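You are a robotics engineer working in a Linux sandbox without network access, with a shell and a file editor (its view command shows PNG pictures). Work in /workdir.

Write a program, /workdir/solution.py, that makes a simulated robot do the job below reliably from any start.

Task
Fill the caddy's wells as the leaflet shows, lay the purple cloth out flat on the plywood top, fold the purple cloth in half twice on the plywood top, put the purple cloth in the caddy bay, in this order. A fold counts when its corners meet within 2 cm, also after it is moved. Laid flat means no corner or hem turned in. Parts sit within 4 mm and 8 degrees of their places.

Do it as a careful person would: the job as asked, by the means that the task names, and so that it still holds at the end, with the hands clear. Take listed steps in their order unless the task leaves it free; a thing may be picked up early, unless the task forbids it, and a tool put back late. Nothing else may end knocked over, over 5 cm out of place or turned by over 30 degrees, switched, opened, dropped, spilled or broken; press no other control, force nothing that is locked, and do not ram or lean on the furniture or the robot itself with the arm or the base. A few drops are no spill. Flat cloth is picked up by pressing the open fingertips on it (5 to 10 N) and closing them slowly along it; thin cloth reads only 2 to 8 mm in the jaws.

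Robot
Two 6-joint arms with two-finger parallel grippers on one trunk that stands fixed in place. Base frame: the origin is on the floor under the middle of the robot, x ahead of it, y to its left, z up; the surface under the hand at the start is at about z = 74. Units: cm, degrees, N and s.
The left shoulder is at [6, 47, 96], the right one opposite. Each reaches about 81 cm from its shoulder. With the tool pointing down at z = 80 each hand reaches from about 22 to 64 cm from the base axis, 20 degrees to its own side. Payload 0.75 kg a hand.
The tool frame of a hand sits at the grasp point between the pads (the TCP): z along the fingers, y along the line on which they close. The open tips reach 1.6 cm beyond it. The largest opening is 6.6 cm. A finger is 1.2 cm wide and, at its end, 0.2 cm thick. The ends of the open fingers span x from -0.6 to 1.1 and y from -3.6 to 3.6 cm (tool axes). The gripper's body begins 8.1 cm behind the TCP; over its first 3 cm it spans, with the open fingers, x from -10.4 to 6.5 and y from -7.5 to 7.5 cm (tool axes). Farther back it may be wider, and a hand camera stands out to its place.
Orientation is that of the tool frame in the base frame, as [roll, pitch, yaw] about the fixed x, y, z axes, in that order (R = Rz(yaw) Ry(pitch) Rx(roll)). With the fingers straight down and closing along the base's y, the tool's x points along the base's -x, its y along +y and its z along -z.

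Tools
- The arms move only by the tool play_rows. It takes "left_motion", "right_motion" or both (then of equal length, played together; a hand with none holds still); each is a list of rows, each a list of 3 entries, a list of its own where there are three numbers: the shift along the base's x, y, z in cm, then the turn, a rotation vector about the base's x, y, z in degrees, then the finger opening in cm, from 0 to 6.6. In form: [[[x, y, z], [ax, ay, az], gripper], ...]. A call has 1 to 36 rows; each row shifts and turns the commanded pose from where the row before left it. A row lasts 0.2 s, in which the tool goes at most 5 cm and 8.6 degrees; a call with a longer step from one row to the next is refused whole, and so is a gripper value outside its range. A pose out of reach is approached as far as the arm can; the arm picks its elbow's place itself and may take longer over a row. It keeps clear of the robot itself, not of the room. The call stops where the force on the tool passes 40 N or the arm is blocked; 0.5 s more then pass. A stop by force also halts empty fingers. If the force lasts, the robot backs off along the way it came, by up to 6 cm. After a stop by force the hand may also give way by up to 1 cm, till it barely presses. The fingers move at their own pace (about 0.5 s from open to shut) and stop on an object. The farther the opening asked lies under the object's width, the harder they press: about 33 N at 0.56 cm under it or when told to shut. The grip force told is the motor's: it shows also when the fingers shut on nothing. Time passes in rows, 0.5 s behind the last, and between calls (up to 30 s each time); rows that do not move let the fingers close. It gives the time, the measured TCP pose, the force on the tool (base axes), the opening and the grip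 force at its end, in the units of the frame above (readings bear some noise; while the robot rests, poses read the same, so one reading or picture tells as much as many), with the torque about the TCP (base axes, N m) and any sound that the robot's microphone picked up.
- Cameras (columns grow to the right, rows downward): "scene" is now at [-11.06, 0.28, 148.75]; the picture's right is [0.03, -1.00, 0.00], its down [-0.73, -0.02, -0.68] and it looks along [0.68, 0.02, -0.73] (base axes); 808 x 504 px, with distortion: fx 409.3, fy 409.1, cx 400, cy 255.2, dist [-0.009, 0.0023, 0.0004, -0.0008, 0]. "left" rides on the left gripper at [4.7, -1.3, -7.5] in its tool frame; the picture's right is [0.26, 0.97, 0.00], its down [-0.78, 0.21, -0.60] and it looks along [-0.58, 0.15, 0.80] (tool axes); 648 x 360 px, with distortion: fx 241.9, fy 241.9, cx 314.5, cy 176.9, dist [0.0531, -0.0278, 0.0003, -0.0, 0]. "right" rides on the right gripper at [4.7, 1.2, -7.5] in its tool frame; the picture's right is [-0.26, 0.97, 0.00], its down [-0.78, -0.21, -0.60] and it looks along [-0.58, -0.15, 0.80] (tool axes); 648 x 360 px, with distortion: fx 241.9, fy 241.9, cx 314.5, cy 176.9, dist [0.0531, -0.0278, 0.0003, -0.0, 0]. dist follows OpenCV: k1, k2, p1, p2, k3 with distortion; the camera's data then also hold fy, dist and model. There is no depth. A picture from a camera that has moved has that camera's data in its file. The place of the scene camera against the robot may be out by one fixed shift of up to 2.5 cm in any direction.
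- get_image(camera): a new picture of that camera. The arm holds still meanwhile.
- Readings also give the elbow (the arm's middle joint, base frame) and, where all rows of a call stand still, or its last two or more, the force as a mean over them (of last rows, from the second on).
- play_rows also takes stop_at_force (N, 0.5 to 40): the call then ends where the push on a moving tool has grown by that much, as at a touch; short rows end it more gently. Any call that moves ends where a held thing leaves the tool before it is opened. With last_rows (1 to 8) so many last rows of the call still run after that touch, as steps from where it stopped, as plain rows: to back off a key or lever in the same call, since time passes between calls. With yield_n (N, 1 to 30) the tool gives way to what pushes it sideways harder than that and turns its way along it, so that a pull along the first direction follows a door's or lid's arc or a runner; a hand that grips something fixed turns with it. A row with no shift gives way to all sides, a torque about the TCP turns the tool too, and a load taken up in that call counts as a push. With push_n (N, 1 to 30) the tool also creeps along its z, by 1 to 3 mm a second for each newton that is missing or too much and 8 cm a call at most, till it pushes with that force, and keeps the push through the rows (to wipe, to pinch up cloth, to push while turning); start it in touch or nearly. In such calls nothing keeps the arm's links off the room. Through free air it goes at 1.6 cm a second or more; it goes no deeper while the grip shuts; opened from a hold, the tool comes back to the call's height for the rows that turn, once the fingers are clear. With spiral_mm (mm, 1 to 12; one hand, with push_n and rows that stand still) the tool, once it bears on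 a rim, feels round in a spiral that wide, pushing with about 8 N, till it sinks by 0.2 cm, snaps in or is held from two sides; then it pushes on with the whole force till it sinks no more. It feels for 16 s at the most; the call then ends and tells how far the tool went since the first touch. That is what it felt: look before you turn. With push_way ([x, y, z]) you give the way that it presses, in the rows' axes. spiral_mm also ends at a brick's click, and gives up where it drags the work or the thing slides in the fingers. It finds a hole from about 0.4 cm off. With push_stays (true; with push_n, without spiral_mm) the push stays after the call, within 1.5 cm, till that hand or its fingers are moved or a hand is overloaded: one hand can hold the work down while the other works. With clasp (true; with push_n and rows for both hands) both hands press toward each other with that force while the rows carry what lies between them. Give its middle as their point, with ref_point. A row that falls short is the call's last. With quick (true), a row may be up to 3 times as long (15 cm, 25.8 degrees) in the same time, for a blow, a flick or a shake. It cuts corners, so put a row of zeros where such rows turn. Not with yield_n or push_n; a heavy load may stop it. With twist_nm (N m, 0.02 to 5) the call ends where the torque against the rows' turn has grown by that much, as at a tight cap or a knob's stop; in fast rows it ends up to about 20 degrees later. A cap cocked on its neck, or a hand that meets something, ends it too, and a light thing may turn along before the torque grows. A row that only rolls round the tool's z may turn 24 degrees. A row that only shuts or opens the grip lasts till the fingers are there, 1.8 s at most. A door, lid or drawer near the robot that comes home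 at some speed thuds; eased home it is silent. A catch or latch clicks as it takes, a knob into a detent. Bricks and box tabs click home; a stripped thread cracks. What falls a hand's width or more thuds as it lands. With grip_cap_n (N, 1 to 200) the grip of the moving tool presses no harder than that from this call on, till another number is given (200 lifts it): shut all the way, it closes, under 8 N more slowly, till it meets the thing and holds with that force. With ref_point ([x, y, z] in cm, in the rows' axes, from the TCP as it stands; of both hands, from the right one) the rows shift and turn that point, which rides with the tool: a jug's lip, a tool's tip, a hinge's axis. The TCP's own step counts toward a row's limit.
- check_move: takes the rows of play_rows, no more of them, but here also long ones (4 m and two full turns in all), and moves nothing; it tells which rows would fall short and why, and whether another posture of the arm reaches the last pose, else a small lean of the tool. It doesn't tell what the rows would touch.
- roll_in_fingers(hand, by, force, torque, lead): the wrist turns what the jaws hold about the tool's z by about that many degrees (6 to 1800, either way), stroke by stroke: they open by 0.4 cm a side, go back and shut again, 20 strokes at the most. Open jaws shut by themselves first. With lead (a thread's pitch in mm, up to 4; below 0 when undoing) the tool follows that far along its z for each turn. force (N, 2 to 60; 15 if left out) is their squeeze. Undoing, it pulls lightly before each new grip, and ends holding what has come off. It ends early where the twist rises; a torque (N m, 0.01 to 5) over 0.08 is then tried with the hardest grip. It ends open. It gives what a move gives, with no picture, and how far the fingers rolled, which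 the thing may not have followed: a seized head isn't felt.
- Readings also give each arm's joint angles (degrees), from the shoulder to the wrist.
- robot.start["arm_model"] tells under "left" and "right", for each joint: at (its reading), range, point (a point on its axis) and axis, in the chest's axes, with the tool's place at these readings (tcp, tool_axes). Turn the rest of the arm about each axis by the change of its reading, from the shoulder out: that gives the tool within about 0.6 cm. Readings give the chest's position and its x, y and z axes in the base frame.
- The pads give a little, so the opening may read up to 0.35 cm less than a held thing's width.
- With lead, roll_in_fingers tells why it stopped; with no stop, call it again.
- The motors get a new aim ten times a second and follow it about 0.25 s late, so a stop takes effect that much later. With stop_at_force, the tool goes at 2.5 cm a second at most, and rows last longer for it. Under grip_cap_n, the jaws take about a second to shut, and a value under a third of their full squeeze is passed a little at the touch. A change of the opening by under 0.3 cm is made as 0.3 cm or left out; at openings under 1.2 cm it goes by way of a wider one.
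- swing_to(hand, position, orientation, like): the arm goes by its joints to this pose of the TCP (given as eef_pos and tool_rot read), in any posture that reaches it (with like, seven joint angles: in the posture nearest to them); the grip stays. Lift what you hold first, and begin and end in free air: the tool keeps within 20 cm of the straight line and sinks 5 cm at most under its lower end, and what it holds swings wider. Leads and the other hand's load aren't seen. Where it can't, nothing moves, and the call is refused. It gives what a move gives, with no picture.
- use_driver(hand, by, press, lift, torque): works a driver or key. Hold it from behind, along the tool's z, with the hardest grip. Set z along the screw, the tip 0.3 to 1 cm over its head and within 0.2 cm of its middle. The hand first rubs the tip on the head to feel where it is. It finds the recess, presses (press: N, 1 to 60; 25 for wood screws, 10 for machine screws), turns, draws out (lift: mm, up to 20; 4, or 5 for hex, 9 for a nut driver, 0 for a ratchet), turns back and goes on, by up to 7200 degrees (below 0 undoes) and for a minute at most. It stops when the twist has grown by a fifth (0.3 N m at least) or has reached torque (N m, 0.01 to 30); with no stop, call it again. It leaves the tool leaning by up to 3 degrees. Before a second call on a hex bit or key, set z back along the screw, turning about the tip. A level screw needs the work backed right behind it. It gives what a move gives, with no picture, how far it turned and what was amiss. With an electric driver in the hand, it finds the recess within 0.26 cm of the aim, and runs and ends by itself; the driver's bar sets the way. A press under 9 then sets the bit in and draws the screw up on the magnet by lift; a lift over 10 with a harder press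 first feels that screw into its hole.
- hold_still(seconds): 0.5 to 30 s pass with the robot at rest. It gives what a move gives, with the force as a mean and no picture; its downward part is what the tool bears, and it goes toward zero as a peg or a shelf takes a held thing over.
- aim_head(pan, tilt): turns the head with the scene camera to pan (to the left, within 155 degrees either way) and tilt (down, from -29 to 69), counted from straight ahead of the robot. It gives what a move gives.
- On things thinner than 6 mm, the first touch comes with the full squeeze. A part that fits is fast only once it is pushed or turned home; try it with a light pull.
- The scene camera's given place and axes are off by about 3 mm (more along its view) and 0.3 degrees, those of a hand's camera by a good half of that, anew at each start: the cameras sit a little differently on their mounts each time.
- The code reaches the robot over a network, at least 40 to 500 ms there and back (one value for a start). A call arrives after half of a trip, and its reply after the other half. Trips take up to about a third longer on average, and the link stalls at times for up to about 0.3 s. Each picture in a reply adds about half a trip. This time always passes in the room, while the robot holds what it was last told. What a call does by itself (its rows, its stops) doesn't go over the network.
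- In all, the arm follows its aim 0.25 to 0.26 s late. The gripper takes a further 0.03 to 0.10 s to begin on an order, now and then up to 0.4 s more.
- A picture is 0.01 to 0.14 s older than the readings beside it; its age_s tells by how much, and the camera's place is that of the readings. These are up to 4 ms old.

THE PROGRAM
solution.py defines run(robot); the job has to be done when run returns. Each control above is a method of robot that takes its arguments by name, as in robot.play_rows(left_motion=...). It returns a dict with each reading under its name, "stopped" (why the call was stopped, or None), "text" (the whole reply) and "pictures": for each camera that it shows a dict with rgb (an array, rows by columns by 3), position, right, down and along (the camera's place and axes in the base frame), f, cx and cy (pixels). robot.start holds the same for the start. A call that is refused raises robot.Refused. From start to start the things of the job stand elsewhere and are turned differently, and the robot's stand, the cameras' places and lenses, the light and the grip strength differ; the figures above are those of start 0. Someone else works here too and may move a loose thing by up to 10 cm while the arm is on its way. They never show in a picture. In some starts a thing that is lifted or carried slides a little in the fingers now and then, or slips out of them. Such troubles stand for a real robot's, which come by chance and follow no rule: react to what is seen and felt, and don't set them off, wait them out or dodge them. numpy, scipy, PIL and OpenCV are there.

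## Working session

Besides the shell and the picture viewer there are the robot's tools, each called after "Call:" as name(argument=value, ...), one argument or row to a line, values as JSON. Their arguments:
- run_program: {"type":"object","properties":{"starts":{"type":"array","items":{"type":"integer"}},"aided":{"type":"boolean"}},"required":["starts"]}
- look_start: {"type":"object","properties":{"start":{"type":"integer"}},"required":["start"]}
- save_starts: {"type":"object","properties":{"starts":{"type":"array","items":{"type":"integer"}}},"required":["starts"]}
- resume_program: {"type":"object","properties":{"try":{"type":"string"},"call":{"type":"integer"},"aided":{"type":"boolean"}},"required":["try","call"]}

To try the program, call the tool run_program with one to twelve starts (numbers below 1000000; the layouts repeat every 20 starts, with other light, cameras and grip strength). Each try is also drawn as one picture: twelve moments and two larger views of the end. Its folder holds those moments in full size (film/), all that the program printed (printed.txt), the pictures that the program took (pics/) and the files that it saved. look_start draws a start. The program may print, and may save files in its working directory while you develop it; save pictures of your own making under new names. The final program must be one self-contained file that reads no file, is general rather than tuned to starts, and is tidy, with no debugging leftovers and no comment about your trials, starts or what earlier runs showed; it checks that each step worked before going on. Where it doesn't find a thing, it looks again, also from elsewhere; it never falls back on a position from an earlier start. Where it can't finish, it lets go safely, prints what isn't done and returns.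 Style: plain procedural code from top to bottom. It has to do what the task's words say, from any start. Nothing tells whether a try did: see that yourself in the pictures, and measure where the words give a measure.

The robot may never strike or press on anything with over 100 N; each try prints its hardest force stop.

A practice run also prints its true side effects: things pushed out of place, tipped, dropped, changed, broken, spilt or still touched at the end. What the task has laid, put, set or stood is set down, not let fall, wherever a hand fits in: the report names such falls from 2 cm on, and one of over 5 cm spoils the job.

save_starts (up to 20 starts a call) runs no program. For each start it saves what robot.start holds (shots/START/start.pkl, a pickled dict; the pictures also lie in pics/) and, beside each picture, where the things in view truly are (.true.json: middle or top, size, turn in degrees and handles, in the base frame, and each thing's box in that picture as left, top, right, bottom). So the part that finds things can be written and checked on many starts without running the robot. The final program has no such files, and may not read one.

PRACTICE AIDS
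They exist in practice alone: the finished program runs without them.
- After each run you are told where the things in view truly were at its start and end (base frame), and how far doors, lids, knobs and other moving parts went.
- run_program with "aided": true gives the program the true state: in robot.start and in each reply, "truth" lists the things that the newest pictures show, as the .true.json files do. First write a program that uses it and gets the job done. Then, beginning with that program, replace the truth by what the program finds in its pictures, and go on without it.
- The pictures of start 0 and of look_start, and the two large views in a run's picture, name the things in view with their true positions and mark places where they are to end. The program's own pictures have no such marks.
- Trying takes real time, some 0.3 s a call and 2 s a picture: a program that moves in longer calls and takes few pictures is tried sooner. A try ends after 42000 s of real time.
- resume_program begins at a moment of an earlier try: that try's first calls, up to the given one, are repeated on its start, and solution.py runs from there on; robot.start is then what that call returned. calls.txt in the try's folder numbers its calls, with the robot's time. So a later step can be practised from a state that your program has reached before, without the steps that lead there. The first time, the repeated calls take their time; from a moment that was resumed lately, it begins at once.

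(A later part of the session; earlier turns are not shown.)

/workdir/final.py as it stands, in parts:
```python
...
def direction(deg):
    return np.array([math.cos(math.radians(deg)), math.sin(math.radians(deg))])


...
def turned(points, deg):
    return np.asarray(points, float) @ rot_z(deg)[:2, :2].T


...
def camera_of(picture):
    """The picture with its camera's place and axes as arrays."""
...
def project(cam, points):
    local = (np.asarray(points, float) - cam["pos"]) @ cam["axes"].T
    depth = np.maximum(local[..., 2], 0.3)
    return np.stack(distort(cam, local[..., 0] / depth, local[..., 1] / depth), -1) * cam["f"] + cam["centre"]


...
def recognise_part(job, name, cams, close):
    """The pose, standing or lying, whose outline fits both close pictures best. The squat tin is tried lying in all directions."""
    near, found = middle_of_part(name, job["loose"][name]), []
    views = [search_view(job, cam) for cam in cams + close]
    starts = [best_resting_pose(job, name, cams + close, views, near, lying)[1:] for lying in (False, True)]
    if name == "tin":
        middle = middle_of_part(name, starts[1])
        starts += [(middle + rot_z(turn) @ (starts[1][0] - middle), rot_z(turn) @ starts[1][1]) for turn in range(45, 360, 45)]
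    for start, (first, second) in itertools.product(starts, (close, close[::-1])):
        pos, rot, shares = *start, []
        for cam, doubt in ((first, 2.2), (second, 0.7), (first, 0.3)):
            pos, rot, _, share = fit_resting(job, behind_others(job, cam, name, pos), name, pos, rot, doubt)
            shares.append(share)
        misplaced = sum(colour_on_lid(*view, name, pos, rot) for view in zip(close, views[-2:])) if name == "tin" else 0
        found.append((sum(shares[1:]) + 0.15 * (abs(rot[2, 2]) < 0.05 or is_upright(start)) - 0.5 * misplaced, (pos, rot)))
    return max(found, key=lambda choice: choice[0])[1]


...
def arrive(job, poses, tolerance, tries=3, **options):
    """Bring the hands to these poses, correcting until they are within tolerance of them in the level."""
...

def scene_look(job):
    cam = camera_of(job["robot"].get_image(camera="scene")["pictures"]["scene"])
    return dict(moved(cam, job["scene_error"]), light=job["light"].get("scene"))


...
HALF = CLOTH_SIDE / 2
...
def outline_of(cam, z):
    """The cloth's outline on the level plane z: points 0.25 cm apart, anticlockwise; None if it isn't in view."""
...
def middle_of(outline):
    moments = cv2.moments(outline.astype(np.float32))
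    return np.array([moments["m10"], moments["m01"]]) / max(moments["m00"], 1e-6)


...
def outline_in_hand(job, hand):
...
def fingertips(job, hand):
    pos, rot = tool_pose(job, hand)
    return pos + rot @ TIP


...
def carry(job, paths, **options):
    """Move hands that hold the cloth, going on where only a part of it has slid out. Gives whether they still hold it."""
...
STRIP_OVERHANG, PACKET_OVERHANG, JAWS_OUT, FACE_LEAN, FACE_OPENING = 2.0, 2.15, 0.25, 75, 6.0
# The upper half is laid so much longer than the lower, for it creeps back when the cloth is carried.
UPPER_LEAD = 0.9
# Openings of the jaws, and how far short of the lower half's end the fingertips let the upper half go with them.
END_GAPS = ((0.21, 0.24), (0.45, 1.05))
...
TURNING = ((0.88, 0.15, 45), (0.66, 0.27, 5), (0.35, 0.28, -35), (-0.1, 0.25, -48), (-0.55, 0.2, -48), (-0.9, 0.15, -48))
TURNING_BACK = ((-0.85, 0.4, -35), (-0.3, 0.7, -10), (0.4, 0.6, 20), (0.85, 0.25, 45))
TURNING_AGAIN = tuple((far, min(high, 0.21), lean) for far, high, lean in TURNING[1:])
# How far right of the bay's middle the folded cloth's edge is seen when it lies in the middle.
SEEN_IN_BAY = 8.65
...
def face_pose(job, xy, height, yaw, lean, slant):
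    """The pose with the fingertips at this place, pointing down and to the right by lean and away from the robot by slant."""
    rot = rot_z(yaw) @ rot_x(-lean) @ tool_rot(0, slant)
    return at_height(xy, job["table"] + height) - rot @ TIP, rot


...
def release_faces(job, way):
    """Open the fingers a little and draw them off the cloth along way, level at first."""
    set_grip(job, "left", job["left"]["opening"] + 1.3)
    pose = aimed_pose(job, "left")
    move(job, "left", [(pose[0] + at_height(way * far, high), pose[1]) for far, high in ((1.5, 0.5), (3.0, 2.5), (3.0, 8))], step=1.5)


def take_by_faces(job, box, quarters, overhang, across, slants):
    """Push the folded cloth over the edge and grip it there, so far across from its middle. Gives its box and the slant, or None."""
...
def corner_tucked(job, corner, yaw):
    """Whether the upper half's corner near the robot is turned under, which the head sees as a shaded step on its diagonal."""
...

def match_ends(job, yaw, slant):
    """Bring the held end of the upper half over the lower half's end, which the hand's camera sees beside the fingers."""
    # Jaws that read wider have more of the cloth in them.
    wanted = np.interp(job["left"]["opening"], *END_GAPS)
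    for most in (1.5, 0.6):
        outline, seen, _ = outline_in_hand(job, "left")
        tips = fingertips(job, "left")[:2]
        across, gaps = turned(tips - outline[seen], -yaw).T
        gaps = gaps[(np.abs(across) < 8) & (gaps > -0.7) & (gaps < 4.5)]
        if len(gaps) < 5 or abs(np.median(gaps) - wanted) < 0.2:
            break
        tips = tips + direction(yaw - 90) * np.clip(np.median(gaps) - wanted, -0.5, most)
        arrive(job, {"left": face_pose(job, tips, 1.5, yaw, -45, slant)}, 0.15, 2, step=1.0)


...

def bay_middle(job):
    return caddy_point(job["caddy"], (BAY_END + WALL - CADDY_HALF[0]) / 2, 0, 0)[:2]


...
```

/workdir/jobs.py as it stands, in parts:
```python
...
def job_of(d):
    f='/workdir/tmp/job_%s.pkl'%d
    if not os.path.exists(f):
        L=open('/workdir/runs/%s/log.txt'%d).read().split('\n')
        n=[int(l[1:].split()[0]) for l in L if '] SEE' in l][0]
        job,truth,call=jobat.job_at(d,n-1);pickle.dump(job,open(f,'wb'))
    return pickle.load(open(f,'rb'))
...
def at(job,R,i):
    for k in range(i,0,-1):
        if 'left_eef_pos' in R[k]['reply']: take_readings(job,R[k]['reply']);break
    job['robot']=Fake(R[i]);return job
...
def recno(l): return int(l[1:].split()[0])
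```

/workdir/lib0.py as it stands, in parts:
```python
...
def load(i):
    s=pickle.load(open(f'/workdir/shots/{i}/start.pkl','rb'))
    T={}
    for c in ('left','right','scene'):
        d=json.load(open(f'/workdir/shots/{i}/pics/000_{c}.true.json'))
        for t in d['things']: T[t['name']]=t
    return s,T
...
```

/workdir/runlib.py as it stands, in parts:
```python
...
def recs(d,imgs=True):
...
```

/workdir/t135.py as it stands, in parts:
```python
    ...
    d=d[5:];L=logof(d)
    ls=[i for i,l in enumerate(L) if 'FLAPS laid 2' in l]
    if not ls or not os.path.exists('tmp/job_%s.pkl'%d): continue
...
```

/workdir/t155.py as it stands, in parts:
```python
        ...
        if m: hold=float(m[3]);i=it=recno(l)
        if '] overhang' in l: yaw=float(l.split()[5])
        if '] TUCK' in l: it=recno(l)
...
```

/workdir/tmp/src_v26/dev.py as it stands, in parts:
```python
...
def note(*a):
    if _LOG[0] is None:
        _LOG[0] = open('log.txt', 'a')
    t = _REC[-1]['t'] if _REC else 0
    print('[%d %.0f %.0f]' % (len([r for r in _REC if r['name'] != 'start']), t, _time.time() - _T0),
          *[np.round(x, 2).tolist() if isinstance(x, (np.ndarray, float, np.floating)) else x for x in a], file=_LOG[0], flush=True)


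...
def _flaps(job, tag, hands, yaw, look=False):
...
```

View /workdir/tmp/a.png

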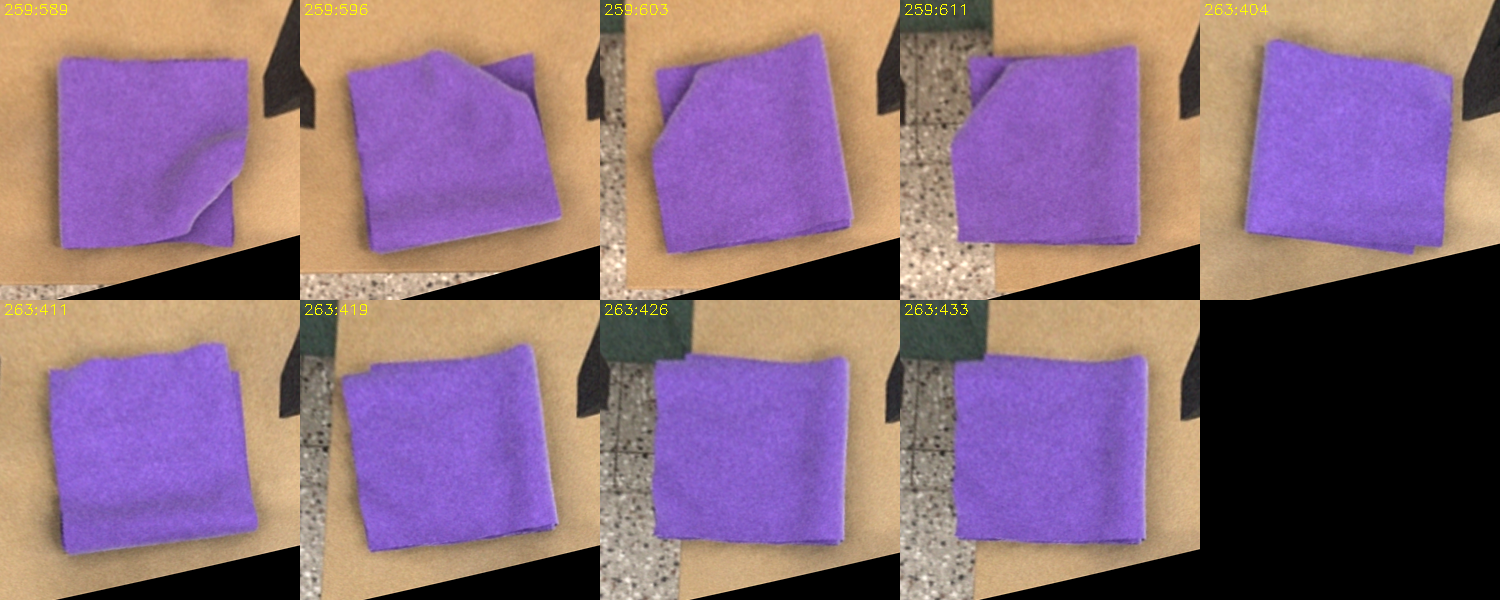

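```bash
cd /workdir && python3 - <<'E'
p='src/packet.py';s=open(p).read()
a=s.index('def match_ends');b=s.index('def bay_middle')
s=s[:a]+'''def ends_beyond(job, yaw):
    """How far beyond the left fingertips the lower half ends beside them, or nan; and the longer half near the robot, or 0."""
    tips = fingertips(job, "left")[:2]
    outline, seen, _ = outline_in_hand(job, "left")
    across, beyond = turned(tips - outline[seen], -yaw).T
    beside = beyond[(np.abs(across) < 8) & (beyond > -0.7) & (beyond < 4.5)]
    whole = outline_of(scene_look(job), job["table"] + 0.3)
    across, beyond = turned(tips - (outline if whole is None else whole), -yaw).T
    near = beyond[(np.abs(across - across.max(initial=0) + 2.25) < 1.25) & (beyond > -3)]
    return np.median(beside) if len(beside) > 4 else np.nan, np.median(near) if len(near) > 4 else 0.0


def match_ends(job, yaw, slant):
    """Draw the held end of the upper half on over the lower half's end, but so that neither corner goes far past that."""
    # Jaws that read wider have more of the cloth in them.
    wanted = np.interp(job["left"]["opening"], *END_GAPS)
    for most in (1.3, 0.8, 0.4):
        gap, near = ends_beyond(job, yaw)
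        step = np.clip(min(gap - wanted, MOST_LEAD - (near - gap)), -0.6, most)
        note("ends", gap, near, wanted, step)
        if not abs(step) > 0.2:
            break
        tips = fingertips(job, "left")[:2] + direction(yaw - 90) * step
        arrive(job, {"left": face_pose(job, tips, 1.5, yaw, -45, slant)}, 0.15, 2, step=1.0)


def fold_again(job, box):
    """Turn the strip's left half over onto its right half. Gives the box where it should then lie, or None if that has gone wrong."""
    taken = take_by_faces(job, box, 0, STRIP_OVERHANG, 2.0, (0, 10, 20))
    if taken is None:
        return None
    (middle, yaw, size), slant = taken
    along, tips = direction(yaw + 90), fingertips(job, "left")[:2]
    reach = (tips - middle) @ along
    line = tips - reach * along
    arc = [face_pose(job, line + along * far * reach, high * reach, yaw, lean, slant) for far, high, lean in TURNING]
    held = all(carry(job, {"left": [pose]}, step=2.2, rest=1) for pose in arc)
    arrive(job, {"left": face_pose(job, line - along * (reach + FIRST_LEAD), 1.5, yaw, -45, slant)}, 0.25, 2, step=1.5)
    if held:
        match_ends(job, yaw, slant)
    _flaps(job, "laid 2", ["left"], yaw, True)  # DEV
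    even = held and not corner_tucked(job, middle - turned([size[0] / 2, HALF], yaw), yaw)
    release_faces(job, -along)
    return (middle - along * HALF / 2, yaw, np.array([size[0], HALF])) if even else None


'''+s[b:]
s=s.replace('''# The upper half is laid so much longer than the lower, for it creeps back when the cloth is carried.
UPPER_LEAD = 0.9
''','''# The upper half is laid longer than the lower, for it creeps back when the cloth is carried: so much at first, and at the most.
FIRST_LEAD, MOST_LEAD = 0.5, 1.3
''')
a=s.index('TURNING_BACK =');b=s.index('# How far right of the bay')
s=s[:a]+s[b:]
open(p,'w').write(s)
E
./mk.sh exp_k8.py; cat > t157.py <<'E'
# ends_beyond on recorded pictures of fold 2
import re,glob,sys,numpy as np
import jobs
from jobs import *
import solution as S
for d in sorted(glob.glob('runs/070_start*')):
    L=open(d+'/log.txt').read().split('\n')
    ls=[l for l in L if 'FLAPS laid 2' in l]
    if not ls: continue
    yaw=[float(l.split()[5]) for l in L[:L.index(ls[-1])] if '] overhang' in l][-1]
    i=recno(ls[-1]);it=recno([l for l in L if '] TUCK' in l][-1]);R=recs(d,False);job=job_of(d[5:])
    while 'left' not in R[i]['reply']['pictures']: i-=1
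    while 'scene' not in R[it]['reply']['pictures']: it-=1
    at(job,R,it);cam=scene_look(job);at(job,R,i)
    g=ends_beyond.__globals__;old=g['scene_look'];g['scene_look']=lambda job:cam
    print(d[-3:],np.round(ends_beyond(job,yaw),2));g['scene_look']=old
E
timeout 300 python3 t157.py; grep -n "^def scene_look" -A14 src/*.py; grep -n "^def turned" -A6 src/base.py; python3 - <<'E'
import glob,json,numpy as np,cv2,sys
sys.path.insert(0,'/workdir')
import final as S
# near-corner step and tuck score in the head's pictures of 071 (uncalibrated): length of the near side while held
num=lambda f:int(f.split('/')[-1].split('_')[0])
for d in sorted(glob.glob('/workdir/runs/071_start*')):
    f=sorted(glob.glob(d+'/pics/*_scene.png'),key=num)[-2]
    j=json.load(open(f[:-4]+'.json'));j['rgb']=cv2.imread(f)[:,:,::-1].copy();o=S.outline_of(S.camera_of(j),74.3)
    b=(o[:,0]>o[:,0].min()+1)&(o[:,0]<o[:,0].min()+3.5);m=o[b,1].mean()
    print(d[-3:],'near side %.2f'%(np.median(o[b&(o[:,1]>m),1])-np.median(o[b&(o[:,1]<m),1])),(b&(o[:,1]<m)).sum())
E
```

```text
3326 solution.py
240 [0.57 0.73]
241 [0.58 1.03]
242 [1.05 1.83]
244 [1.64 1.67]
246 [1.04 1.33]
247 [1.44 1.51]
248 [0.69 1.23]
249 [1.44 1.95]
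250 [1.99 2.13]
251 [1.51 1.66]
src/motion.py:275:def scene_look(job):
src/motion.py-276-    cam = camera_of(job["robot"].get_image(camera="scene")["pictures"]["scene"])
src/motion.py-277-    return dict(moved(cam, job["scene_error"]), light=job["light"].get("scene"))
src/motion.py-278-
src/motion.py-279-
src/motion.py-280-def viewing_pose(job, hand, target, distance, rot):
src/motion.py-281-    """The tool pose at which the hand's camera sees target clear of the fingers."""
src/motion.py-282-    eye = job[hand]["mount"][0]
src/motion.py-283-    return np.asarray(target, float) - rot @ (unit([-0.3, -0.08 * eye[1], 0.95]) * distance + eye), rot
69:def turned(points, deg):
70-    return np.asarray(points, float) @ rot_z(deg)[:2, :2].T
71-
72-
73-def box_corners(middle, yaw, size):
74-    return middle + turned(np.array([[1, 1], [-1, 1], [-1, -1], [1, -1]]) * np.asarray(size) / 2, yaw)
75-
252 near side 15.63 11
253 near side 14.99 10
254 near side 15.62 10
255 near side 15.50 10
256 near side 15.60 11
257 near side 15.63 10
258 near side 15.26 11
259 near side 15.18 10
260 near side 15.43 10
261 near side 15.47 10
262 near side 15.69 10
263 near side 15.69 10
```

```bash
cd /workdir && cat > t158.py <<'E'
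import glob,json,sys,numpy as np,cv2
import final as S
num=lambda f:int(f.split('/')[-1].split('_')[0])
def cam_of(f):
    j=json.load(open(f[:-4]+'.json'));j['rgb']=cv2.imread(f)[:,:,::-1].copy();return S.camera_of(j)
def top(cam,c,half,z,n=480):
    g=np.linspace(half,-half,n);X,Y=np.meshgrid(c[0]+g,c[1]+g,indexing='ij')
    u=S.project(cam,np.c_[X.ravel(),Y.ravel(),np.full(X.size,z)]).reshape(n,n,2).astype(np.float32)
    im=cv2.remap(cam['rgb'],u[...,0],u[...,1],cv2.INTER_CUBIC)
    return np.clip(im*(170/np.percentile(im.mean(2),90)),0,255).astype(np.uint8)
tiles=[]
for s in (263,262,256,252):
    d='runs/071_start%d'%s;sc=sorted(glob.glob(d+'/pics/*_scene.png'),key=num);le=sorted(glob.glob(d+'/pics/*_left.png'),key=num)
    cam=cam_of(sc[-2]);o=S.outline_of(cam,74.3);tiles.append(top(cam,S.middle_of(o),12,74.3))
    print(s,[json.load(open(f[:-4]+'.json'))['position'] for f in le if 0<num(f)-num(sc[-2])<5])
cv2.imwrite('tmp/a.png',np.hstack(tiles)[:,:,::-1])
E
python3 t158.py
```

```text
263 [[30.42, 37.9, 80.33], [30.51, 38.04, 80.17]]
262 [[28.98, 42.36, 79.74], [28.96, 42.79, 79.57]]
256 [[28.99, 37.41, 79.86]]
252 [[28.59, 26.32, 80.28], [28.73, 26.52, 80.09]]
```

View /workdir/tmp/a.png

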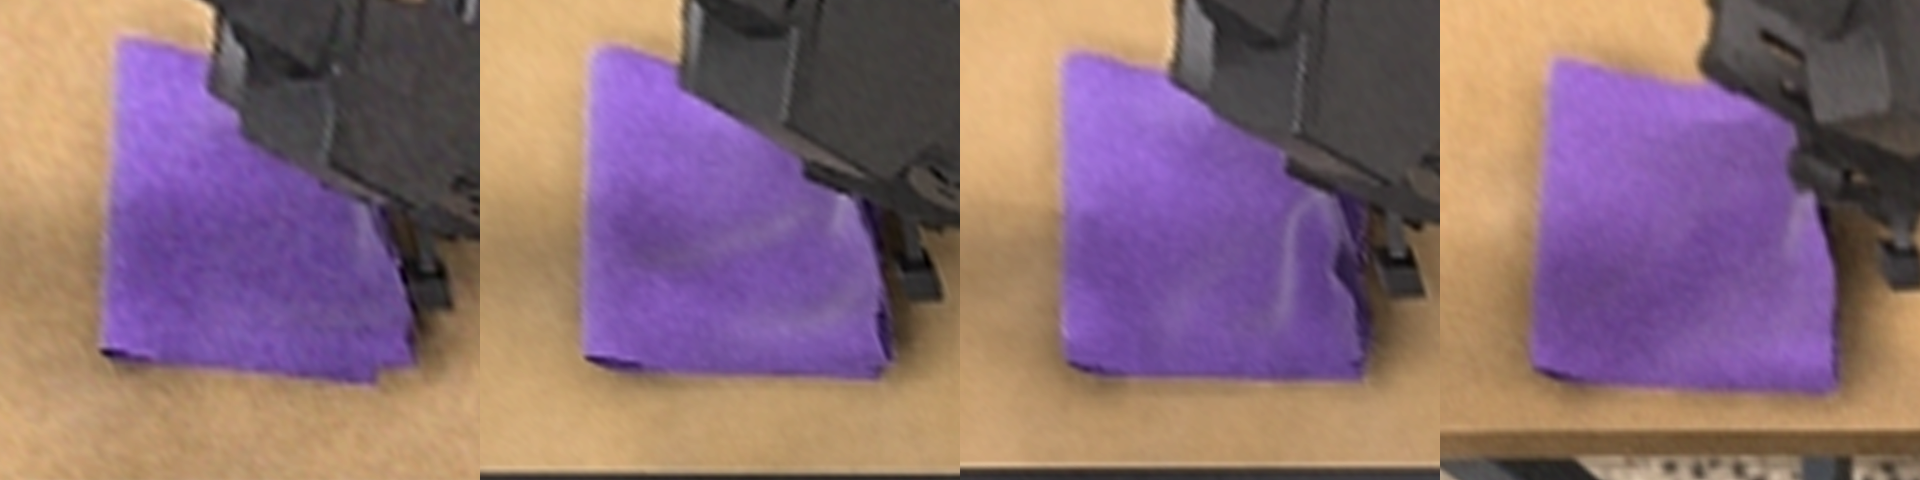

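```bash
cd /workdir && sed -i 's/FIRST_LEAD, MOST_LEAD = 0.5, 1.3/FIRST_LEAD, MOST_LEAD = 0.5, 1.0/; s/for most in (1.3, 0.8, 0.4):/for most in (1.0, 0.8, 0.6, 0.4):/' src/packet.py && python3 mkfinal.py install && python3 - <<'E'
import numpy as np, solution as S
# dry run of match_ends with stand-ins: empty views, no lower end, normal cases
job={'left':{'opening':0.23},'table':74.0};tips=np.array([37.,40.,75.5]);moves=[]
S.fingertips=lambda j,h:tips;S.scene_look=lambda j:None
def arrive(j,p,*a,**k):
    global tips
    tips=p['left'][0]+p['left'][1]@S.TIP;moves.append(tips.round(2).tolist())
S.arrive=arrive
def line(y,x0,x1): return np.c_[np.arange(x0,x1,.25),np.full(len(np.arange(x0,x1,.25)),y)]
for hand,head in ((np.zeros((0,2)),None),(np.zeros((0,2)),line(38,27.5,36)),(line(38.2,33.5,36.5),None),(line(38.2,33.5,36.5),line(38.1,27.5,36)),(line(38.9,33.5,36.5),line(37.3,27.5,36))):
    tips=np.array([37.,40.,75.5]);moves=[]
    S.outline_in_hand=lambda j,h:(hand,np.ones(len(hand),bool),None);S.outline_of=lambda c,z:head
    g=S.ends_beyond(job,0.0);S.match_ends(job,0.0,0);print(np.round(g,2),moves)
E
cp -r src tmp/src_v27 && cp solution.py tmp/final_v27.py; sed -n '/^def ends_beyond/,/^def bay_middle/p' solution.py
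```

```text
unused at top: []
longest line 140 lines 3079 over 140: 0
[nan  0.] []
[nan  2.] []
[1.8 1.8] [[37.0, 39.05, 75.5]]
[1.8 1.9] [[37.0, 39.1, 75.5]]
[1.1 2.7] [[37.0, 40.6, 75.5], [37.0, 41.2, 75.5], [37.0, 41.8, 75.5], [37.0, 42.4, 75.5]]
def ends_beyond(job, yaw):
    """How far beyond the left fingertips the lower half ends beside them, or nan; and the longer half near the robot, or 0."""
    tips = fingertips(job, "left")[:2]
    outline, seen, _ = outline_in_hand(job, "left")
    across, beyond = turned(tips - outline[seen], -yaw).T
    beside = beyond[(np.abs(across) < 8) & (beyond > -0.7) & (beyond < 4.5)]
    whole = outline_of(scene_look(job), job["table"] + 0.3)
    across, beyond = turned(tips - (outline if whole is None else whole), -yaw).T
    near = beyond[(np.abs(across - across.max(initial=0) + 2.25) < 1.25) & (beyond > -3)]
    return np.median(beside) if len(beside) > 4 else np.nan, np.median(near) if len(near) > 4 else 0.0


def match_ends(job, yaw, slant):
    """Draw the held end of the upper half on over the lower half's end, but so that neither corner goes far past that."""
    # Jaws that read wider have more of the cloth in them.
    wanted = np.interp(job["left"]["opening"], *END_GAPS)
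    for most in (1.0, 0.8, 0.6, 0.4):
        gap, near = ends_beyond(job, yaw)
        step = np.clip(min(gap - wanted, MOST_LEAD - (near - gap)), -0.6, most)
        if not abs(step) > 0.2:
            break
        tips = fingertips(job, "left")[:2] + direction(yaw - 90) * step
        arrive(job, {"left": face_pose(job, tips, 1.5, yaw, -45, slant)}, 0.15, 2, step=1.0)


def fold_again(job, box):
    """Turn the strip's left half over onto its right half. Gives the box where it should then lie, or None if that has gone wrong."""
    taken = take_by_faces(job, box, 0, STRIP_OVERHANG, 2.0, (0, 10, 20))
    if taken is None:
        return None
    (middle, yaw, size), slant = taken
    along, tips = direction(yaw + 90), fingertips(job, "left")[:2]
    reach = (tips - middle) @ along
    line = tips - reach * along
    arc = [face_pose(job, line + along * far * reach, high * reach, yaw, lean, slant) for far, high, lean in TURNING]
    held = all(carry(job, {"left": [pose]}, step=2.2, rest=1) for pose in arc)
    arrive(job, {"left": face_pose(job, line - along * (reach + FIRST_LEAD), 1.5, yaw, -45, slant)}, 0.25, 2, step=1.5)
    if held:
        match_ends(job, yaw, slant)
    even = held and not corner_tucked(job, middle - turned([size[0] / 2, HALF], yaw), yaw)
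    release_faces(job, -along)
    return (middle - along * HALF / 2, yaw, np.array([size[0], HALF])) if even else None


def bay_middle(job):
```

```bash
cd /workdir && python3 - <<'E'
p='src/packet.py';s=open(p).read()
s=s.replace('''        step = np.clip(min(gap - wanted, MOST_LEAD - (near - gap)), -0.6, most)
''','''        spared = np.clip(near - wanted - MOST_LEAD, 0, 0.7)
        step = np.clip(gap - wanted - spared, -0.6, most)
''')
open(p,'w').write(s)
E
python3 mkfinal.py install && python3 - <<'E'
import numpy as np, solution as S
job={'left':{'opening':0.23},'table':74.0};tips=np.array([37.,40.,75.5]);moves=[]
S.fingertips=lambda j,h:tips;S.scene_look=lambda j:None
def arrive(j,p,*a,**k):
    global tips
    tips=p['left'][0]+p['left'][1]@S.TIP;moves.append(tips.round(2).tolist())
S.arrive=arrive
def line(y,x0,x1): return np.c_[np.arange(x0,x1,.25),np.full(len(np.arange(x0,x1,.25)),y)]
for hand,head in ((np.zeros((0,2)),None),(np.zeros((0,2)),line(38,27.5,36)),(line(38.2,33.5,36.5),None),(line(38.2,33.5,36.5),line(38.1,27.5,36)),(line(37.5,33.5,36.5),line(37.4,27.5,36)),(line(38.9,33.5,36.5),line(37.3,27.5,36))):
    tips=np.array([37.,40.,75.5]);moves=[]
    S.outline_in_hand=lambda j,h:(hand,np.ones(len(hand),bool),None);S.outline_of=lambda c,z:head
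    g=S.ends_beyond(job,0.0);S.match_ends(job,0.0,0);print(np.round(g,2),moves)
E
rm -rf tmp/src_v27; cp -r src tmp/src_v27 && cp solution.py tmp/final_v27.py
```

```text
unused at top: []
longest line 140 lines 3080 over 140: 0
[nan  0.] []
[nan  2.] []
[1.8 1.8] [[37.0, 39.05, 75.5]]
[1.8 1.9] [[37.0, 39.1, 75.5]]
[2.5 2.6] [[37.0, 39.05, 75.5], [37.0, 38.35, 75.5]]
[1.1 2.7] [[37.0, 40.45, 75.5]]
```

Call:
run_program(
  starts=[264,265,266,267,268,269,270,271,272,273,274,275],
  aided=false,
)

```text
start 264: the program ran to its end; ended at 794 s after 432 calls; force stops 0; side effects: none; picture: runs/072_start264/film.png
truly, at the start (base frame, cm): wax tin middle [48.7, -23.3, 76.4], turned -123.0 degrees; pocket lube can middle [60.2, -28.7, 79.6], turned -139.0 degrees; tyre sealant bottle middle [34.4, -43.0, 78.6], turned -73.0 degrees; chrome polish bottle middle [41.8, -32.4, 78.9], turned 102.0 degrees; visor spray bottle middle [36.8, -23.8, 79.0], turned 19.0 degrees; touch-up paint bottle middle [60.8, -21.6, 77.4], turned 4.0 degrees; spare bulb case middle [42.4, -41.9, 76.9], turned 158.0 degrees; purple cloth middle [45.1, 33.6, 75.9], its own corners [[40.6, 33.2, 74.1], [46.2, 25.1, 74.1], [39.3, 28.9, 77.4], [52.1, 44.9, 74.1]], 22% lying open; plywood top top [61.0, 5.0, 74.0], turned -90.0 degrees; caddy bay top [39.6, -5.0, 74.4], turned -90.0 degrees; care kit caddy middle [46.0, -5.0, 75.5], turned -90.0 degrees
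truly, at the end (base frame, cm): wax tin middle [58.7, 1.3, 76.8], turned -4.0 degrees; pocket lube can middle [59.1, -5.9, 80.0], turned -124.0 degrees; tyre sealant bottle middle [59.1, -12.3, 79.0], turned -93.0 degrees; chrome polish bottle middle [52.6, 1.7, 79.3], turned 90.0 degrees; visor spray bottle middle [52.7, -4.3, 79.4], turned 3.0 degrees; touch-up paint bottle middle [52.8, -8.8, 77.8], turned 33.0 degrees; spare bulb case middle [52.6, -13.1, 77.3], turned 90.0 degrees; purple cloth middle [39.3, -5.1, 74.8], its own corners [[33.2, 2.6, 74.5], [33.3, 2.3, 74.8], [33.0, 2.4, 74.9], [32.6, 2.0, 75.5]], 27% lying open; plywood top top [61.0, 5.0, 74.0], turned -90.0 degrees; caddy bay top [39.5, -5.0, 74.4], turned -90.0 degrees
Done.

start 265: the program ran to its end; ended at 944 s after 467 calls; force stops 0; side effects: none; picture: runs/072_start265/film.png
truly, at the start (base frame, cm): wax tin middle [28.1, -33.2, 76.4], turned -1.0 degrees; pocket lube can middle [34.9, -23.2, 79.6], turned -101.0 degrees; tyre sealant bottle middle [59.2, -11.7, 78.6], turned -112.0 degrees; chrome polish bottle middle [25.5, -23.9, 78.9], turned 4.0 degrees; visor spray bottle middle [49.7, -35.4, 79.0], turned -97.0 degrees; touch-up paint bottle middle [43.9, -26.3, 77.4], turned -35.0 degrees; spare bulb case middle [29.7, -47.8, 76.9], turned -41.0 degrees; purple cloth middle [37.9, 32.3, 75.9], its own corners [[33.6, 32.7, 74.1], [38.8, 24.6, 74.1], [31.8, 29.0, 77.5], [44.4, 43.9, 74.1]], 21% lying open; plywood top top [51.0, 5.0, 74.0], turned -90.0 degrees; caddy bay top [29.6, -5.0, 74.4], turned -90.0 degrees; care kit caddy middle [36.0, -5.0, 75.5], turned -90.0 degrees
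truly, at the end (base frame, cm): wax tin middle [48.5, 1.2, 76.8], turned -43.0 degrees; pocket lube can middle [49.1, -5.9, 80.0], turned -103.0 degrees; tyre sealant bottle middle [49.2, -12.5, 79.0], turned -88.0 degrees; chrome polish bottle middle [42.2, 1.4, 79.3], turned 92.0 degrees; visor spray bottle middle [42.7, -4.5, 79.4], turned -170.0 degrees; touch-up paint bottle middle [42.8, -9.1, 77.8], turned 12.0 degrees; spare bulb case middle [42.8, -13.6, 77.3], turned -88.0 degrees; purple cloth middle [28.7, -5.7, 74.8], its own corners [[22.2, 1.2, 75.2], [24.9, -1.5, 74.7], [22.4, 1.8, 75.1], [22.3, 1.9, 74.5]], 26% lying open; plywood top top [51.0, 5.0, 74.0], turned -90.0 degrees; caddy bay top [29.5, -5.8, 74.4], turned -88.0 degrees
Done.

start 266: the program ran to its end; ended at 901 s after 409 calls; force stops 0; side effects: none; picture: runs/072_start266/film.png
truly, at the start (base frame, cm): wax tin middle [41.9, -43.8, 76.4], turned 94.0 degrees; pocket lube can middle [32.0, -47.8, 79.6], turned 12.0 degrees; tyre sealant bottle middle [34.4, -38.2, 78.6], turned -178.0 degrees; chrome polish bottle middle [50.7, -43.6, 78.9], turned 71.0 degrees; visor spray bottle middle [65.9, -35.0, 79.0], turned 144.0 degrees; touch-up paint bottle middle [44.1, -53.9, 77.4], turned 45.0 degrees; spare bulb case middle [50.7, -36.0, 76.9], turned 78.0 degrees; purple cloth middle [42.4, 11.0, 76.1], its own corners [[38.2, 8.9, 74.1], [45.3, 1.6, 74.1], [37.3, 6.4, 77.3], [50.3, 18.9, 74.1]], 21% lying open; plywood top top [61.0, -10.0, 74.0], turned -90.0 degrees; caddy bay top [39.6, -20.0, 74.4], turned -90.0 degrees; care kit caddy middle [46.0, -20.0, 75.5], turned -90.0 degrees; leaflet middle [81.3, -15.3, 87.3], turned -86.0 degrees
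truly, at the end (base frame, cm): wax tin middle [58.9, -13.5, 76.8], turned 138.0 degrees; pocket lube can middle [59.3, -20.7, 80.0], turned 67.0 degrees; tyre sealant bottle middle [59.2, -27.3, 79.0], turned -91.0 degrees; chrome polish bottle middle [52.6, -13.3, 79.3], turned 90.0 degrees; visor spray bottle middle [52.8, -19.2, 79.4], turned -171.0 degrees; touch-up paint bottle middle [52.8, -23.7, 77.8], turned 133.0 degrees; spare bulb case middle [52.7, -28.2, 77.3], turned 90.0 degrees; purple cloth middle [39.9, -19.5, 74.8], its own corners [[32.8, -12.9, 75.0], [33.0, -12.1, 74.9], [33.3, -12.3, 74.7], [33.4, -12.0, 74.5]], 26% lying open; plywood top top [61.0, -10.0, 74.0], turned -90.0 degrees; caddy bay top [39.6, -20.0, 74.4], turned -90.0 degrees
Done.

start 267: the program ran to its end; ended at 1340 s after 573 calls; force stops 0; side effects: none; picture: runs/072_start267/film.png
truly, at the start (base frame, cm): wax tin middle [64.3, -21.5, 76.4], turned -116.0 degrees; pocket lube can middle [44.5, -26.3, 79.6], turned 109.0 degrees; tyre sealant bottle middle [23.4, -43.3, 78.6], turned 64.0 degrees; chrome polish bottle middle [44.2, -39.4, 78.9], turned -116.0 degrees; visor spray bottle middle [35.0, -20.8, 79.0], turned -67.0 degrees; touch-up paint bottle middle [36.5, -29.7, 77.4], turned 4.0 degrees; spare bulb case middle [22.9, -28.9, 76.9], turned -113.0 degrees; purple cloth middle [36.8, 22.0, 76.5], its own corners [[32.2, 20.3, 74.1], [37.4, 11.9, 74.1], [31.1, 18.4, 77.7], [40.7, 33.4, 74.1]], 20% lying open; plywood top top [51.0, 5.0, 74.0], turned -90.0 degrees; caddy bay top [29.6, -5.0, 74.4], turned -90.0 degrees; care kit caddy middle [36.0, -5.0, 75.5], turned -90.0 degrees; leaflet middle [68.5, 5.8, 87.3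], turned -94.0 degrees
truly, at the end (base frame, cm): wax tin middle [48.8, 1.5, 76.8], turned -127.0 degrees; pocket lube can middle [49.2, -5.7, 80.0], turned 122.0 degrees; tyre sealant bottle middle [49.3, -12.2, 79.0], turned 178.0 degrees; chrome polish bottle middle [42.7, 1.8, 79.3], turned -90.0 degrees; visor spray bottle middle [42.9, -4.1, 79.4], turned -172.0 degrees; touch-up paint bottle middle [42.8, -8.9, 77.8], turned 48.0 degrees; spare bulb case middle [42.7, -13.2, 77.3], turned 89.0 degrees; purple cloth middle [29.2, -4.6, 74.8], its own corners [[22.9, 2.9, 74.7], [22.8, 2.4, 75.9], [23.5, 3.4, 74.5], [23.1, 3.3, 74.6]], 26% lying open; plywood top top [51.0, 5.0, 74.0], turned -90.0 degrees; caddy bay top [29.6, -5.0, 74.4], turned -90.0 degrees
Done.

start 268: the program ran to its end; ended at 864 s after 425 calls; force stops 0; side effects: none; picture: runs/072_start268/film.png
truly, at the start (base frame, cm): wax tin middle [39.9, -30.1, 76.4], turned -152.0 degrees; pocket lube can middle [73.6, -28.4, 79.6], turned -55.0 degrees; tyre sealant bottle middle [58.9, -24.6, 78.6], turned -64.0 degrees; chrome polish bottle middle [48.8, -26.7, 78.9], turned 54.0 degrees; visor spray bottle middle [40.3, -21.2, 79.0], turned -109.0 degrees; touch-up paint bottle middle [72.2, -20.5, 77.4], turned 179.0 degrees; spare bulb case middle [48.1, -43.5, 76.9], turned 43.0 degrees; purple cloth middle [52.5, 27.5, 76.3], its own corners [[48.2, 27.2, 74.1], [55.1, 20.8, 74.1], [49.6, 23.5, 80.8], [50.2, 41.1, 74.1]], 21% lying open; plywood top top [61.0, 5.0, 74.0], turned -90.0 degrees; caddy bay top [39.6, -5.0, 74.4], turned -90.0 degrees; care kit caddy middle [46.0, -5.0, 75.5], turned -90.0 degrees
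truly, at the end (base frame, cm): wax tin middle [58.8, 1.6, 76.8], turned 152.0 degrees; pocket lube can middle [59.3, -5.7, 80.0], turned -41.0 degrees; tyre sealant bottle middle [59.1, -12.3, 79.0], turned 90.0 degrees; chrome polish bottle middle [52.6, 1.9, 79.3], turned 89.0 degrees; visor spray bottle middle [52.8, -4.2, 79.4], turned -64.0 degrees; touch-up paint bottle middle [52.8, -8.9, 77.8], turned -139.0 degrees; spare bulb case middle [52.7, -13.0, 77.3], turned 90.0 degrees; purple cloth middle [39.0, -4.7, 74.8], its own corners [[33.1, 2.8, 74.5], [32.6, 2.9, 75.0], [32.3, 2.7, 75.1], [32.0, 1.4, 75.4]], 26% lying open; plywood top top [61.0, 5.0, 74.0], turned -90.0 degrees; caddy bay top [39.6, -5.0, 74.4], turned -90.0 degrees
Done.

start 269: the program ran to its end; ended at 766 s after 405 calls; force stops 0; side effects: none; picture: runs/072_start269/film.png
truly, at the start (base frame, cm): wax tin middle [53.9, -26.1, 76.4], turned -19.0 degrees; pocket lube can middle [64.7, -21.3, 79.6], turned 82.0 degrees; tyre sealant bottle middle [43.3, -37.4, 78.6], turned -103.0 degrees; chrome polish bottle middle [33.3, -38.2, 78.9], turned 72.0 degrees; visor spray bottle middle [58.5, -33.6, 79.0], turned -166.0 degrees; touch-up paint bottle middle [44.7, -22.2, 77.4], turned 95.0 degrees; spare bulb case middle [33.8, -28.1, 76.9], turned -171.0 degrees; purple cloth middle [46.6, 23.2, 75.9], its own corners [[42.4, 23.7, 74.1], [46.7, 16.7, 74.1], [42.5, 20.7, 74.8], [56.2, 34.4, 75.0]], 21% lying open; plywood top top [61.0, 5.0, 74.0], turned -90.0 degrees; caddy bay top [39.6, -5.0, 74.4], turned -90.0 degrees; care kit caddy middle [46.0, -5.0, 75.5], turned -90.0 degrees
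truly, at the end (base frame, cm): wax tin middle [58.8, 1.5, 76.8], turned -19.0 degrees; pocket lube can middle [59.4, -5.8, 80.0], turned 100.0 degrees; tyre sealant bottle middle [59.4, -12.2, 79.0], turned -90.0 degrees; chrome polish bottle middle [52.6, 1.7, 79.3], turned -90.0 degrees; visor spray bottle middle [52.9, -4.2, 79.4], turned -122.0 degrees; touch-up paint bottle middle [53.0, -8.8, 77.8], turned 125.0 degrees; spare bulb case middle [53.0, -13.1, 77.3], turned 91.0 degrees; purple cloth middle [39.2, -5.1, 74.8], its own corners [[32.2, 2.0, 75.1], [32.0, 1.6, 75.4], [33.2, 2.4, 74.5], [32.8, 2.3, 74.9]], 27% lying open; plywood top top [61.0, 5.0, 74.0], turned -90.0 degrees; caddy bay top [39.7, -5.0, 74.4], turned -90.0 degrees
Done.

start 270: the program ran to its end; ended at 751 s after 392 calls; force stops 0; side effects: none; picture: runs/072_start270/film.png
truly, at the start (base frame, cm): wax tin middle [40.5, -29.7, 76.4], turned -179.0 degrees; pocket lube can middle [53.0, -30.2, 79.6], turned -27.0 degrees; tyre sealant bottle middle [44.7, -42.1, 78.6], turned 19.0 degrees; chrome polish bottle middle [61.8, -24.2, 78.9], turned -173.0 degrees; visor spray bottle middle [68.2, -35.7, 79.0], turned 31.0 degrees; touch-up paint bottle middle [60.0, -36.5, 77.4], turned -35.0 degrees; spare bulb case middle [30.3, -37.4, 76.9], turned -26.0 degrees; purple cloth middle [47.3, 30.5, 75.6], its own corners [[41.7, 30.1, 74.1], [48.6, 22.5, 74.1], [53.1, 21.9, 74.1], [53.0, 43.5, 74.3]], 29% lying open; plywood top top [61.0, 0.0, 74.0], turned -90.0 degrees; caddy bay top [39.6, -10.0, 74.4], turned -90.0 degrees; care kit caddy middle [46.0, -10.0, 75.5], turned -90.0 degrees
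truly, at the end (base frame, cm): wax tin middle [58.9, -3.7, 76.8], turned -118.0 degrees; pocket lube can middle [59.1, -10.9, 80.0], turned -8.0 degrees; tyre sealant bottle middle [59.1, -17.3, 79.0], turned 180.0 degrees; chrome polish bottle middle [52.6, -3.3, 79.3], turned 90.0 degrees; visor spray bottle middle [52.7, -9.2, 79.4], turned 77.0 degrees; touch-up paint bottle middle [52.9, -13.9, 77.8], turned 26.0 degrees; spare bulb case middle [52.8, -18.0, 77.3], turned -90.0 degrees; purple cloth middle [39.6, -10.0, 74.8], its own corners [[33.0, -2.9, 75.6], [32.9, -2.8, 74.5], [33.0, -3.2, 74.8], [32.9, -2.6, 74.8]], 26% lying open; plywood top top [61.0, 0.0, 74.0], turned -90.0 degrees; caddy bay top [39.6, -10.0, 74.4], turned -90.0 degrees
Done.

start 271: the program ran to its end; ended at 1032 s after 521 calls; force stops 1, the hardest at 40 N; side effects: none; picture: runs/072_start271/film.png
truly, at the start (base frame, cm): wax tin middle [44.6, -42.6, 76.4], turned 159.0 degrees; pocket lube can middle [58.5, -22.7, 79.6], turned 136.0 degrees; tyre sealant bottle middle [36.4, -25.2, 78.6], turned -156.0 degrees; chrome polish bottle middle [62.5, -32.9, 78.9], turned -101.0 degrees; visor spray bottle middle [46.1, -26.4, 79.0], turned 90.0 degrees; touch-up paint bottle middle [49.5, -20.0, 77.4], turned 116.0 degrees; spare bulb case middle [50.8, -32.9, 76.9], turned 134.0 degrees; purple cloth middle [46.6, 36.1, 76.4], its own corners [[42.0, 35.8, 74.1], [47.1, 29.5, 74.1], [40.1, 33.8, 74.1], [45.8, 48.7, 74.1]], 20% lying open; plywood top top [61.0, 5.0, 74.0], turned -90.0 degrees; caddy bay top [39.6, -5.0, 74.4], turned -90.0 degrees; care kit caddy middle [46.0, -5.0, 75.5], turned -90.0 degrees
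truly, at the end (base frame, cm): wax tin middle [58.9, 1.5, 76.8], turned 99.0 degrees; pocket lube can middle [59.3, -5.7, 80.0], turned 135.0 degrees; tyre sealant bottle middle [59.4, -12.1, 79.0], turned -180.0 degrees; chrome polish bottle middle [52.8, 2.0, 79.3], turned -90.0 degrees; visor spray bottle middle [52.9, -4.1, 79.4], turned 120.0 degrees; touch-up paint bottle middle [52.9, -8.6, 77.8], turned 146.0 degrees; spare bulb case middle [52.9, -12.9, 77.3], turned 90.0 degrees; purple cloth middle [39.6, -5.2, 74.8], its own corners [[33.2, 2.2, 75.2], [33.5, 2.1, 74.9], [33.3, 1.6, 76.6], [33.5, 1.8, 76.3]], 27% lying open; plywood top top [61.0, 5.0, 74.0], turned -90.0 degrees; caddy bay top [39.7, -4.9, 74.4], turned -90.0 degrees
Done.

start 272: the program ran to its end; ended at 998 s after 512 calls; force stops 2, the hardest at 40 N; side effects: none; picture: runs/072_start272/film.png
truly, at the start (base frame, cm): wax tin middle [32.9, -47.6, 76.4], turned -18.0 degrees; pocket lube can middle [62.8, -32.0, 79.6], turned -22.0 degrees; tyre sealant bottle middle [39.6, -37.3, 78.6], turned 20.0 degrees; chrome polish bottle middle [47.2, -54.3, 78.9], turned -101.0 degrees; visor spray bottle middle [53.8, -36.8, 79.0], turned 116.0 degrees; touch-up paint bottle middle [52.0, -30.3, 77.4], turned 163.0 degrees; spare bulb case middle [53.5, -50.6, 76.9], turned 64.0 degrees; purple cloth middle [46.9, 21.9, 76.5], its own corners [[42.8, 20.6, 74.1], [48.3, 16.3, 74.1], [42.2, 22.2, 74.1], [49.3, 33.0, 74.1]], 21% lying open; plywood top top [61.0, -5.0, 74.0], turned -90.0 degrees; caddy bay top [39.6, -15.0, 74.4], turned -90.0 degrees; care kit caddy middle [46.0, -15.0, 75.5], turned -90.0 degrees
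truly, at the end (base frame, cm): wax tin middle [58.9, -8.6, 76.8], turned -31.0 degrees; pocket lube can middle [59.3, -15.7, 80.0], turned -9.0 degrees; tyre sealant bottle middle [59.1, -22.3, 79.0], turned 90.0 degrees; chrome polish bottle middle [52.7, -8.1, 79.3], turned -90.0 degrees; visor spray bottle middle [52.7, -14.1, 79.4], turned 41.0 degrees; touch-up paint bottle middle [52.8, -18.7, 77.8], turned -138.0 degrees; spare bulb case middle [52.8, -23.1, 77.3], turned 90.0 degrees; purple cloth middle [39.3, -15.1, 74.8], its own corners [[33.0, -7.6, 74.7], [33.1, -7.6, 74.5], [32.4, -8.2, 75.4], [32.5, -7.5, 74.8]], 27% lying open; plywood top top [61.0, -5.0, 74.0], turned -90.0 degrees; caddy bay top [39.6, -15.0, 74.4], turned -90.0 degrees
Done.

start 273: the program ran to its end; ended at 856 s after 458 calls; force stops 0; side effects: none; picture: runs/072_start273/film.png
truly, at the start (base frame, cm): wax tin middle [55.2, -46.1, 76.4], turned 157.0 degrees; pocket lube can middle [58.0, -32.4, 79.6], turned -39.0 degrees; tyre sealant bottle middle [46.1, -50.7, 78.6], turned -141.0 degrees; chrome polish bottle middle [45.6, -37.2, 78.9], turned 173.0 degrees; visor spray bottle middle [37.9, -30.5, 79.0], turned 116.0 degrees; touch-up paint bottle middle [40.0, -50.5, 77.4], turned -121.0 degrees; spare bulb case middle [34.8, -41.4, 76.9], turned -62.0 degrees; purple cloth middle [53.1, 22.3, 76.1], its own corners [[47.9, 19.9, 74.1], [54.4, 11.6, 74.1], [47.4, 22.5, 77.8], [58.9, 34.5, 74.2]], 22% lying open; plywood top top [61.0, -5.0, 74.0], turned -90.0 degrees; caddy bay top [39.6, -15.0, 74.4], turned -90.0 degrees; care kit caddy middle [46.0, -15.0, 75.5], turned -90.0 degrees
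truly, at the end (base frame, cm): wax tin middle [58.7, -8.7, 76.8], turned -173.0 degrees; pocket lube can middle [59.2, -15.8, 80.0], turned -23.0 degrees; tyre sealant bottle middle [59.3, -22.3, 79.0], turned -90.0 degrees; chrome polish bottle middle [52.5, -8.3, 79.3], turned 91.0 degrees; visor spray bottle middle [52.7, -14.3, 79.4], turned 176.0 degrees; touch-up paint bottle middle [52.8, -18.9, 77.8], turned -46.0 degrees; spare bulb case middle [52.8, -23.2, 77.3], turned -89.0 degrees; purple cloth middle [39.5, -15.4, 74.8], its own corners [[32.8, -8.5, 75.2], [32.9, -8.2, 74.5], [32.8, -8.3, 74.6], [32.7, -7.8, 74.8]], 26% lying open; plywood top top [61.0, -5.0, 74.0], turned -90.0 degrees; caddy bay top [39.6, -15.1, 74.4], turned -90.0 degrees
Done.

start 274: the program ran to its end; ended at 1038 s after 503 calls; force stops 0; side effects: none; picture: runs/072_start274/film.png
truly, at the start (base frame, cm): wax tin middle [38.1, -29.2, 76.4], turned -86.0 degrees; pocket lube can middle [67.7, -15.8, 79.6], turned -152.0 degrees; tyre sealant bottle middle [35.8, -20.9, 78.6], turned -5.0 degrees; chrome polish bottle middle [47.1, -25.3, 78.9], turned -21.0 degrees; visor spray bottle middle [43.5, -41.8, 79.0], turned 27.0 degrees; touch-up paint bottle middle [53.7, -27.8, 77.4], turned 153.0 degrees; spare bulb case middle [62.6, -31.8, 76.9], turned 59.0 degrees; purple cloth middle [48.6, 28.3, 75.6], its own corners [[44.6, 28.3, 74.1], [47.7, 19.1, 74.1], [42.1, 28.6, 74.1], [57.6, 41.9, 74.4]], 26% lying open; plywood top top [61.0, 5.0, 74.0], turned -90.0 degrees; caddy bay top [39.6, -5.0, 74.4], turned -90.0 degrees; care kit caddy middle [46.0, -5.0, 75.5], turned -90.0 degrees
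truly, at the end (base frame, cm): wax tin middle [58.8, 1.4, 76.8], turned -176.0 degrees; pocket lube can middle [59.2, -5.8, 80.0], turned -137.0 degrees; tyre sealant bottle middle [59.1, -12.3, 79.0], turned 90.0 degrees; chrome polish bottle middle [52.5, 1.7, 79.3], turned -89.0 degrees; visor spray bottle middle [52.7, -4.2, 79.4], turned 42.0 degrees; touch-up paint bottle middle [52.8, -8.7, 77.8], turned -161.0 degrees; spare bulb case middle [52.7, -13.2, 77.3], turned 90.0 degrees; purple cloth middle [39.4, -4.7, 74.8], its own corners [[32.3, 1.8, 75.6], [33.0, 2.6, 74.9], [32.8, 2.4, 74.7], [32.9, 2.6, 74.5]], 27% lying open; plywood top top [61.0, 5.0, 74.0], turned -90.0 degrees; caddy bay top [39.6, -5.0, 74.4], turned -90.0 degrees
Done.

start 275: the program ran to its end; ended at 1235 s after 565 calls; force stops 0; side effects: none; picture: runs/072_start275/film.png
truly, at the start (base frame, cm): wax tin middle [23.5, -53.4, 76.4], turned 83.0 degrees; pocket lube can middle [28.8, -39.9, 79.6], turned -173.0 degrees; tyre sealant bottle middle [49.7, -50.3, 78.6], turned 140.0 degrees; chrome polish bottle middle [44.2, -39.8, 78.9], turned -99.0 degrees; visor spray bottle middle [51.2, -35.8, 79.0], turned 10.0 degrees; touch-up paint bottle middle [27.0, -30.3, 77.4], turned -88.0 degrees; spare bulb case middle [55.4, -43.7, 76.9], turned -121.0 degrees; purple cloth middle [36.0, 13.9, 76.1], its own corners [[31.0, 13.5, 74.1], [34.5, 4.4, 74.1], [29.8, 14.0, 76.4], [45.8, 21.8, 74.1]], 19% lying open; plywood top top [51.0, -5.0, 74.0], turned -90.0 degrees; caddy bay top [29.6, -15.0, 74.4], turned -90.0 degrees; care kit caddy middle [36.0, -15.0, 75.5], turned -90.0 degrees; leaflet middle [71.9, -16.2, 87.3], turned -87.0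 degrees
truly, at the end (base frame, cm): wax tin middle [48.9, -8.6, 76.8], turned -127.0 degrees; pocket lube can middle [49.2, -15.8, 80.0], turned -158.0 degrees; tyre sealant bottle middle [49.3, -22.2, 79.0], turned -90.0 degrees; chrome polish bottle middle [42.5, -8.1, 79.3], turned -90.0 degrees; visor spray bottle middle [42.9, -14.2, 79.4], turned -66.0 degrees; touch-up paint bottle middle [42.8, -18.9, 77.8], turned -44.0 degrees; spare bulb case middle [42.9, -23.2, 77.3], turned -90.0 degrees; purple cloth middle [29.5, -14.7, 74.8], its own corners [[22.7, -8.2, 75.1], [22.8, -7.5, 75.3], [23.0, -7.4, 74.8], [23.3, -7.2, 74.8]], 26% lying open; plywood top top [51.0, -5.0, 74.0], turned -90.0 degrees; caddy bay top [29.6, -15.0, 74.4], turned -90.0 degrees
Done.
```

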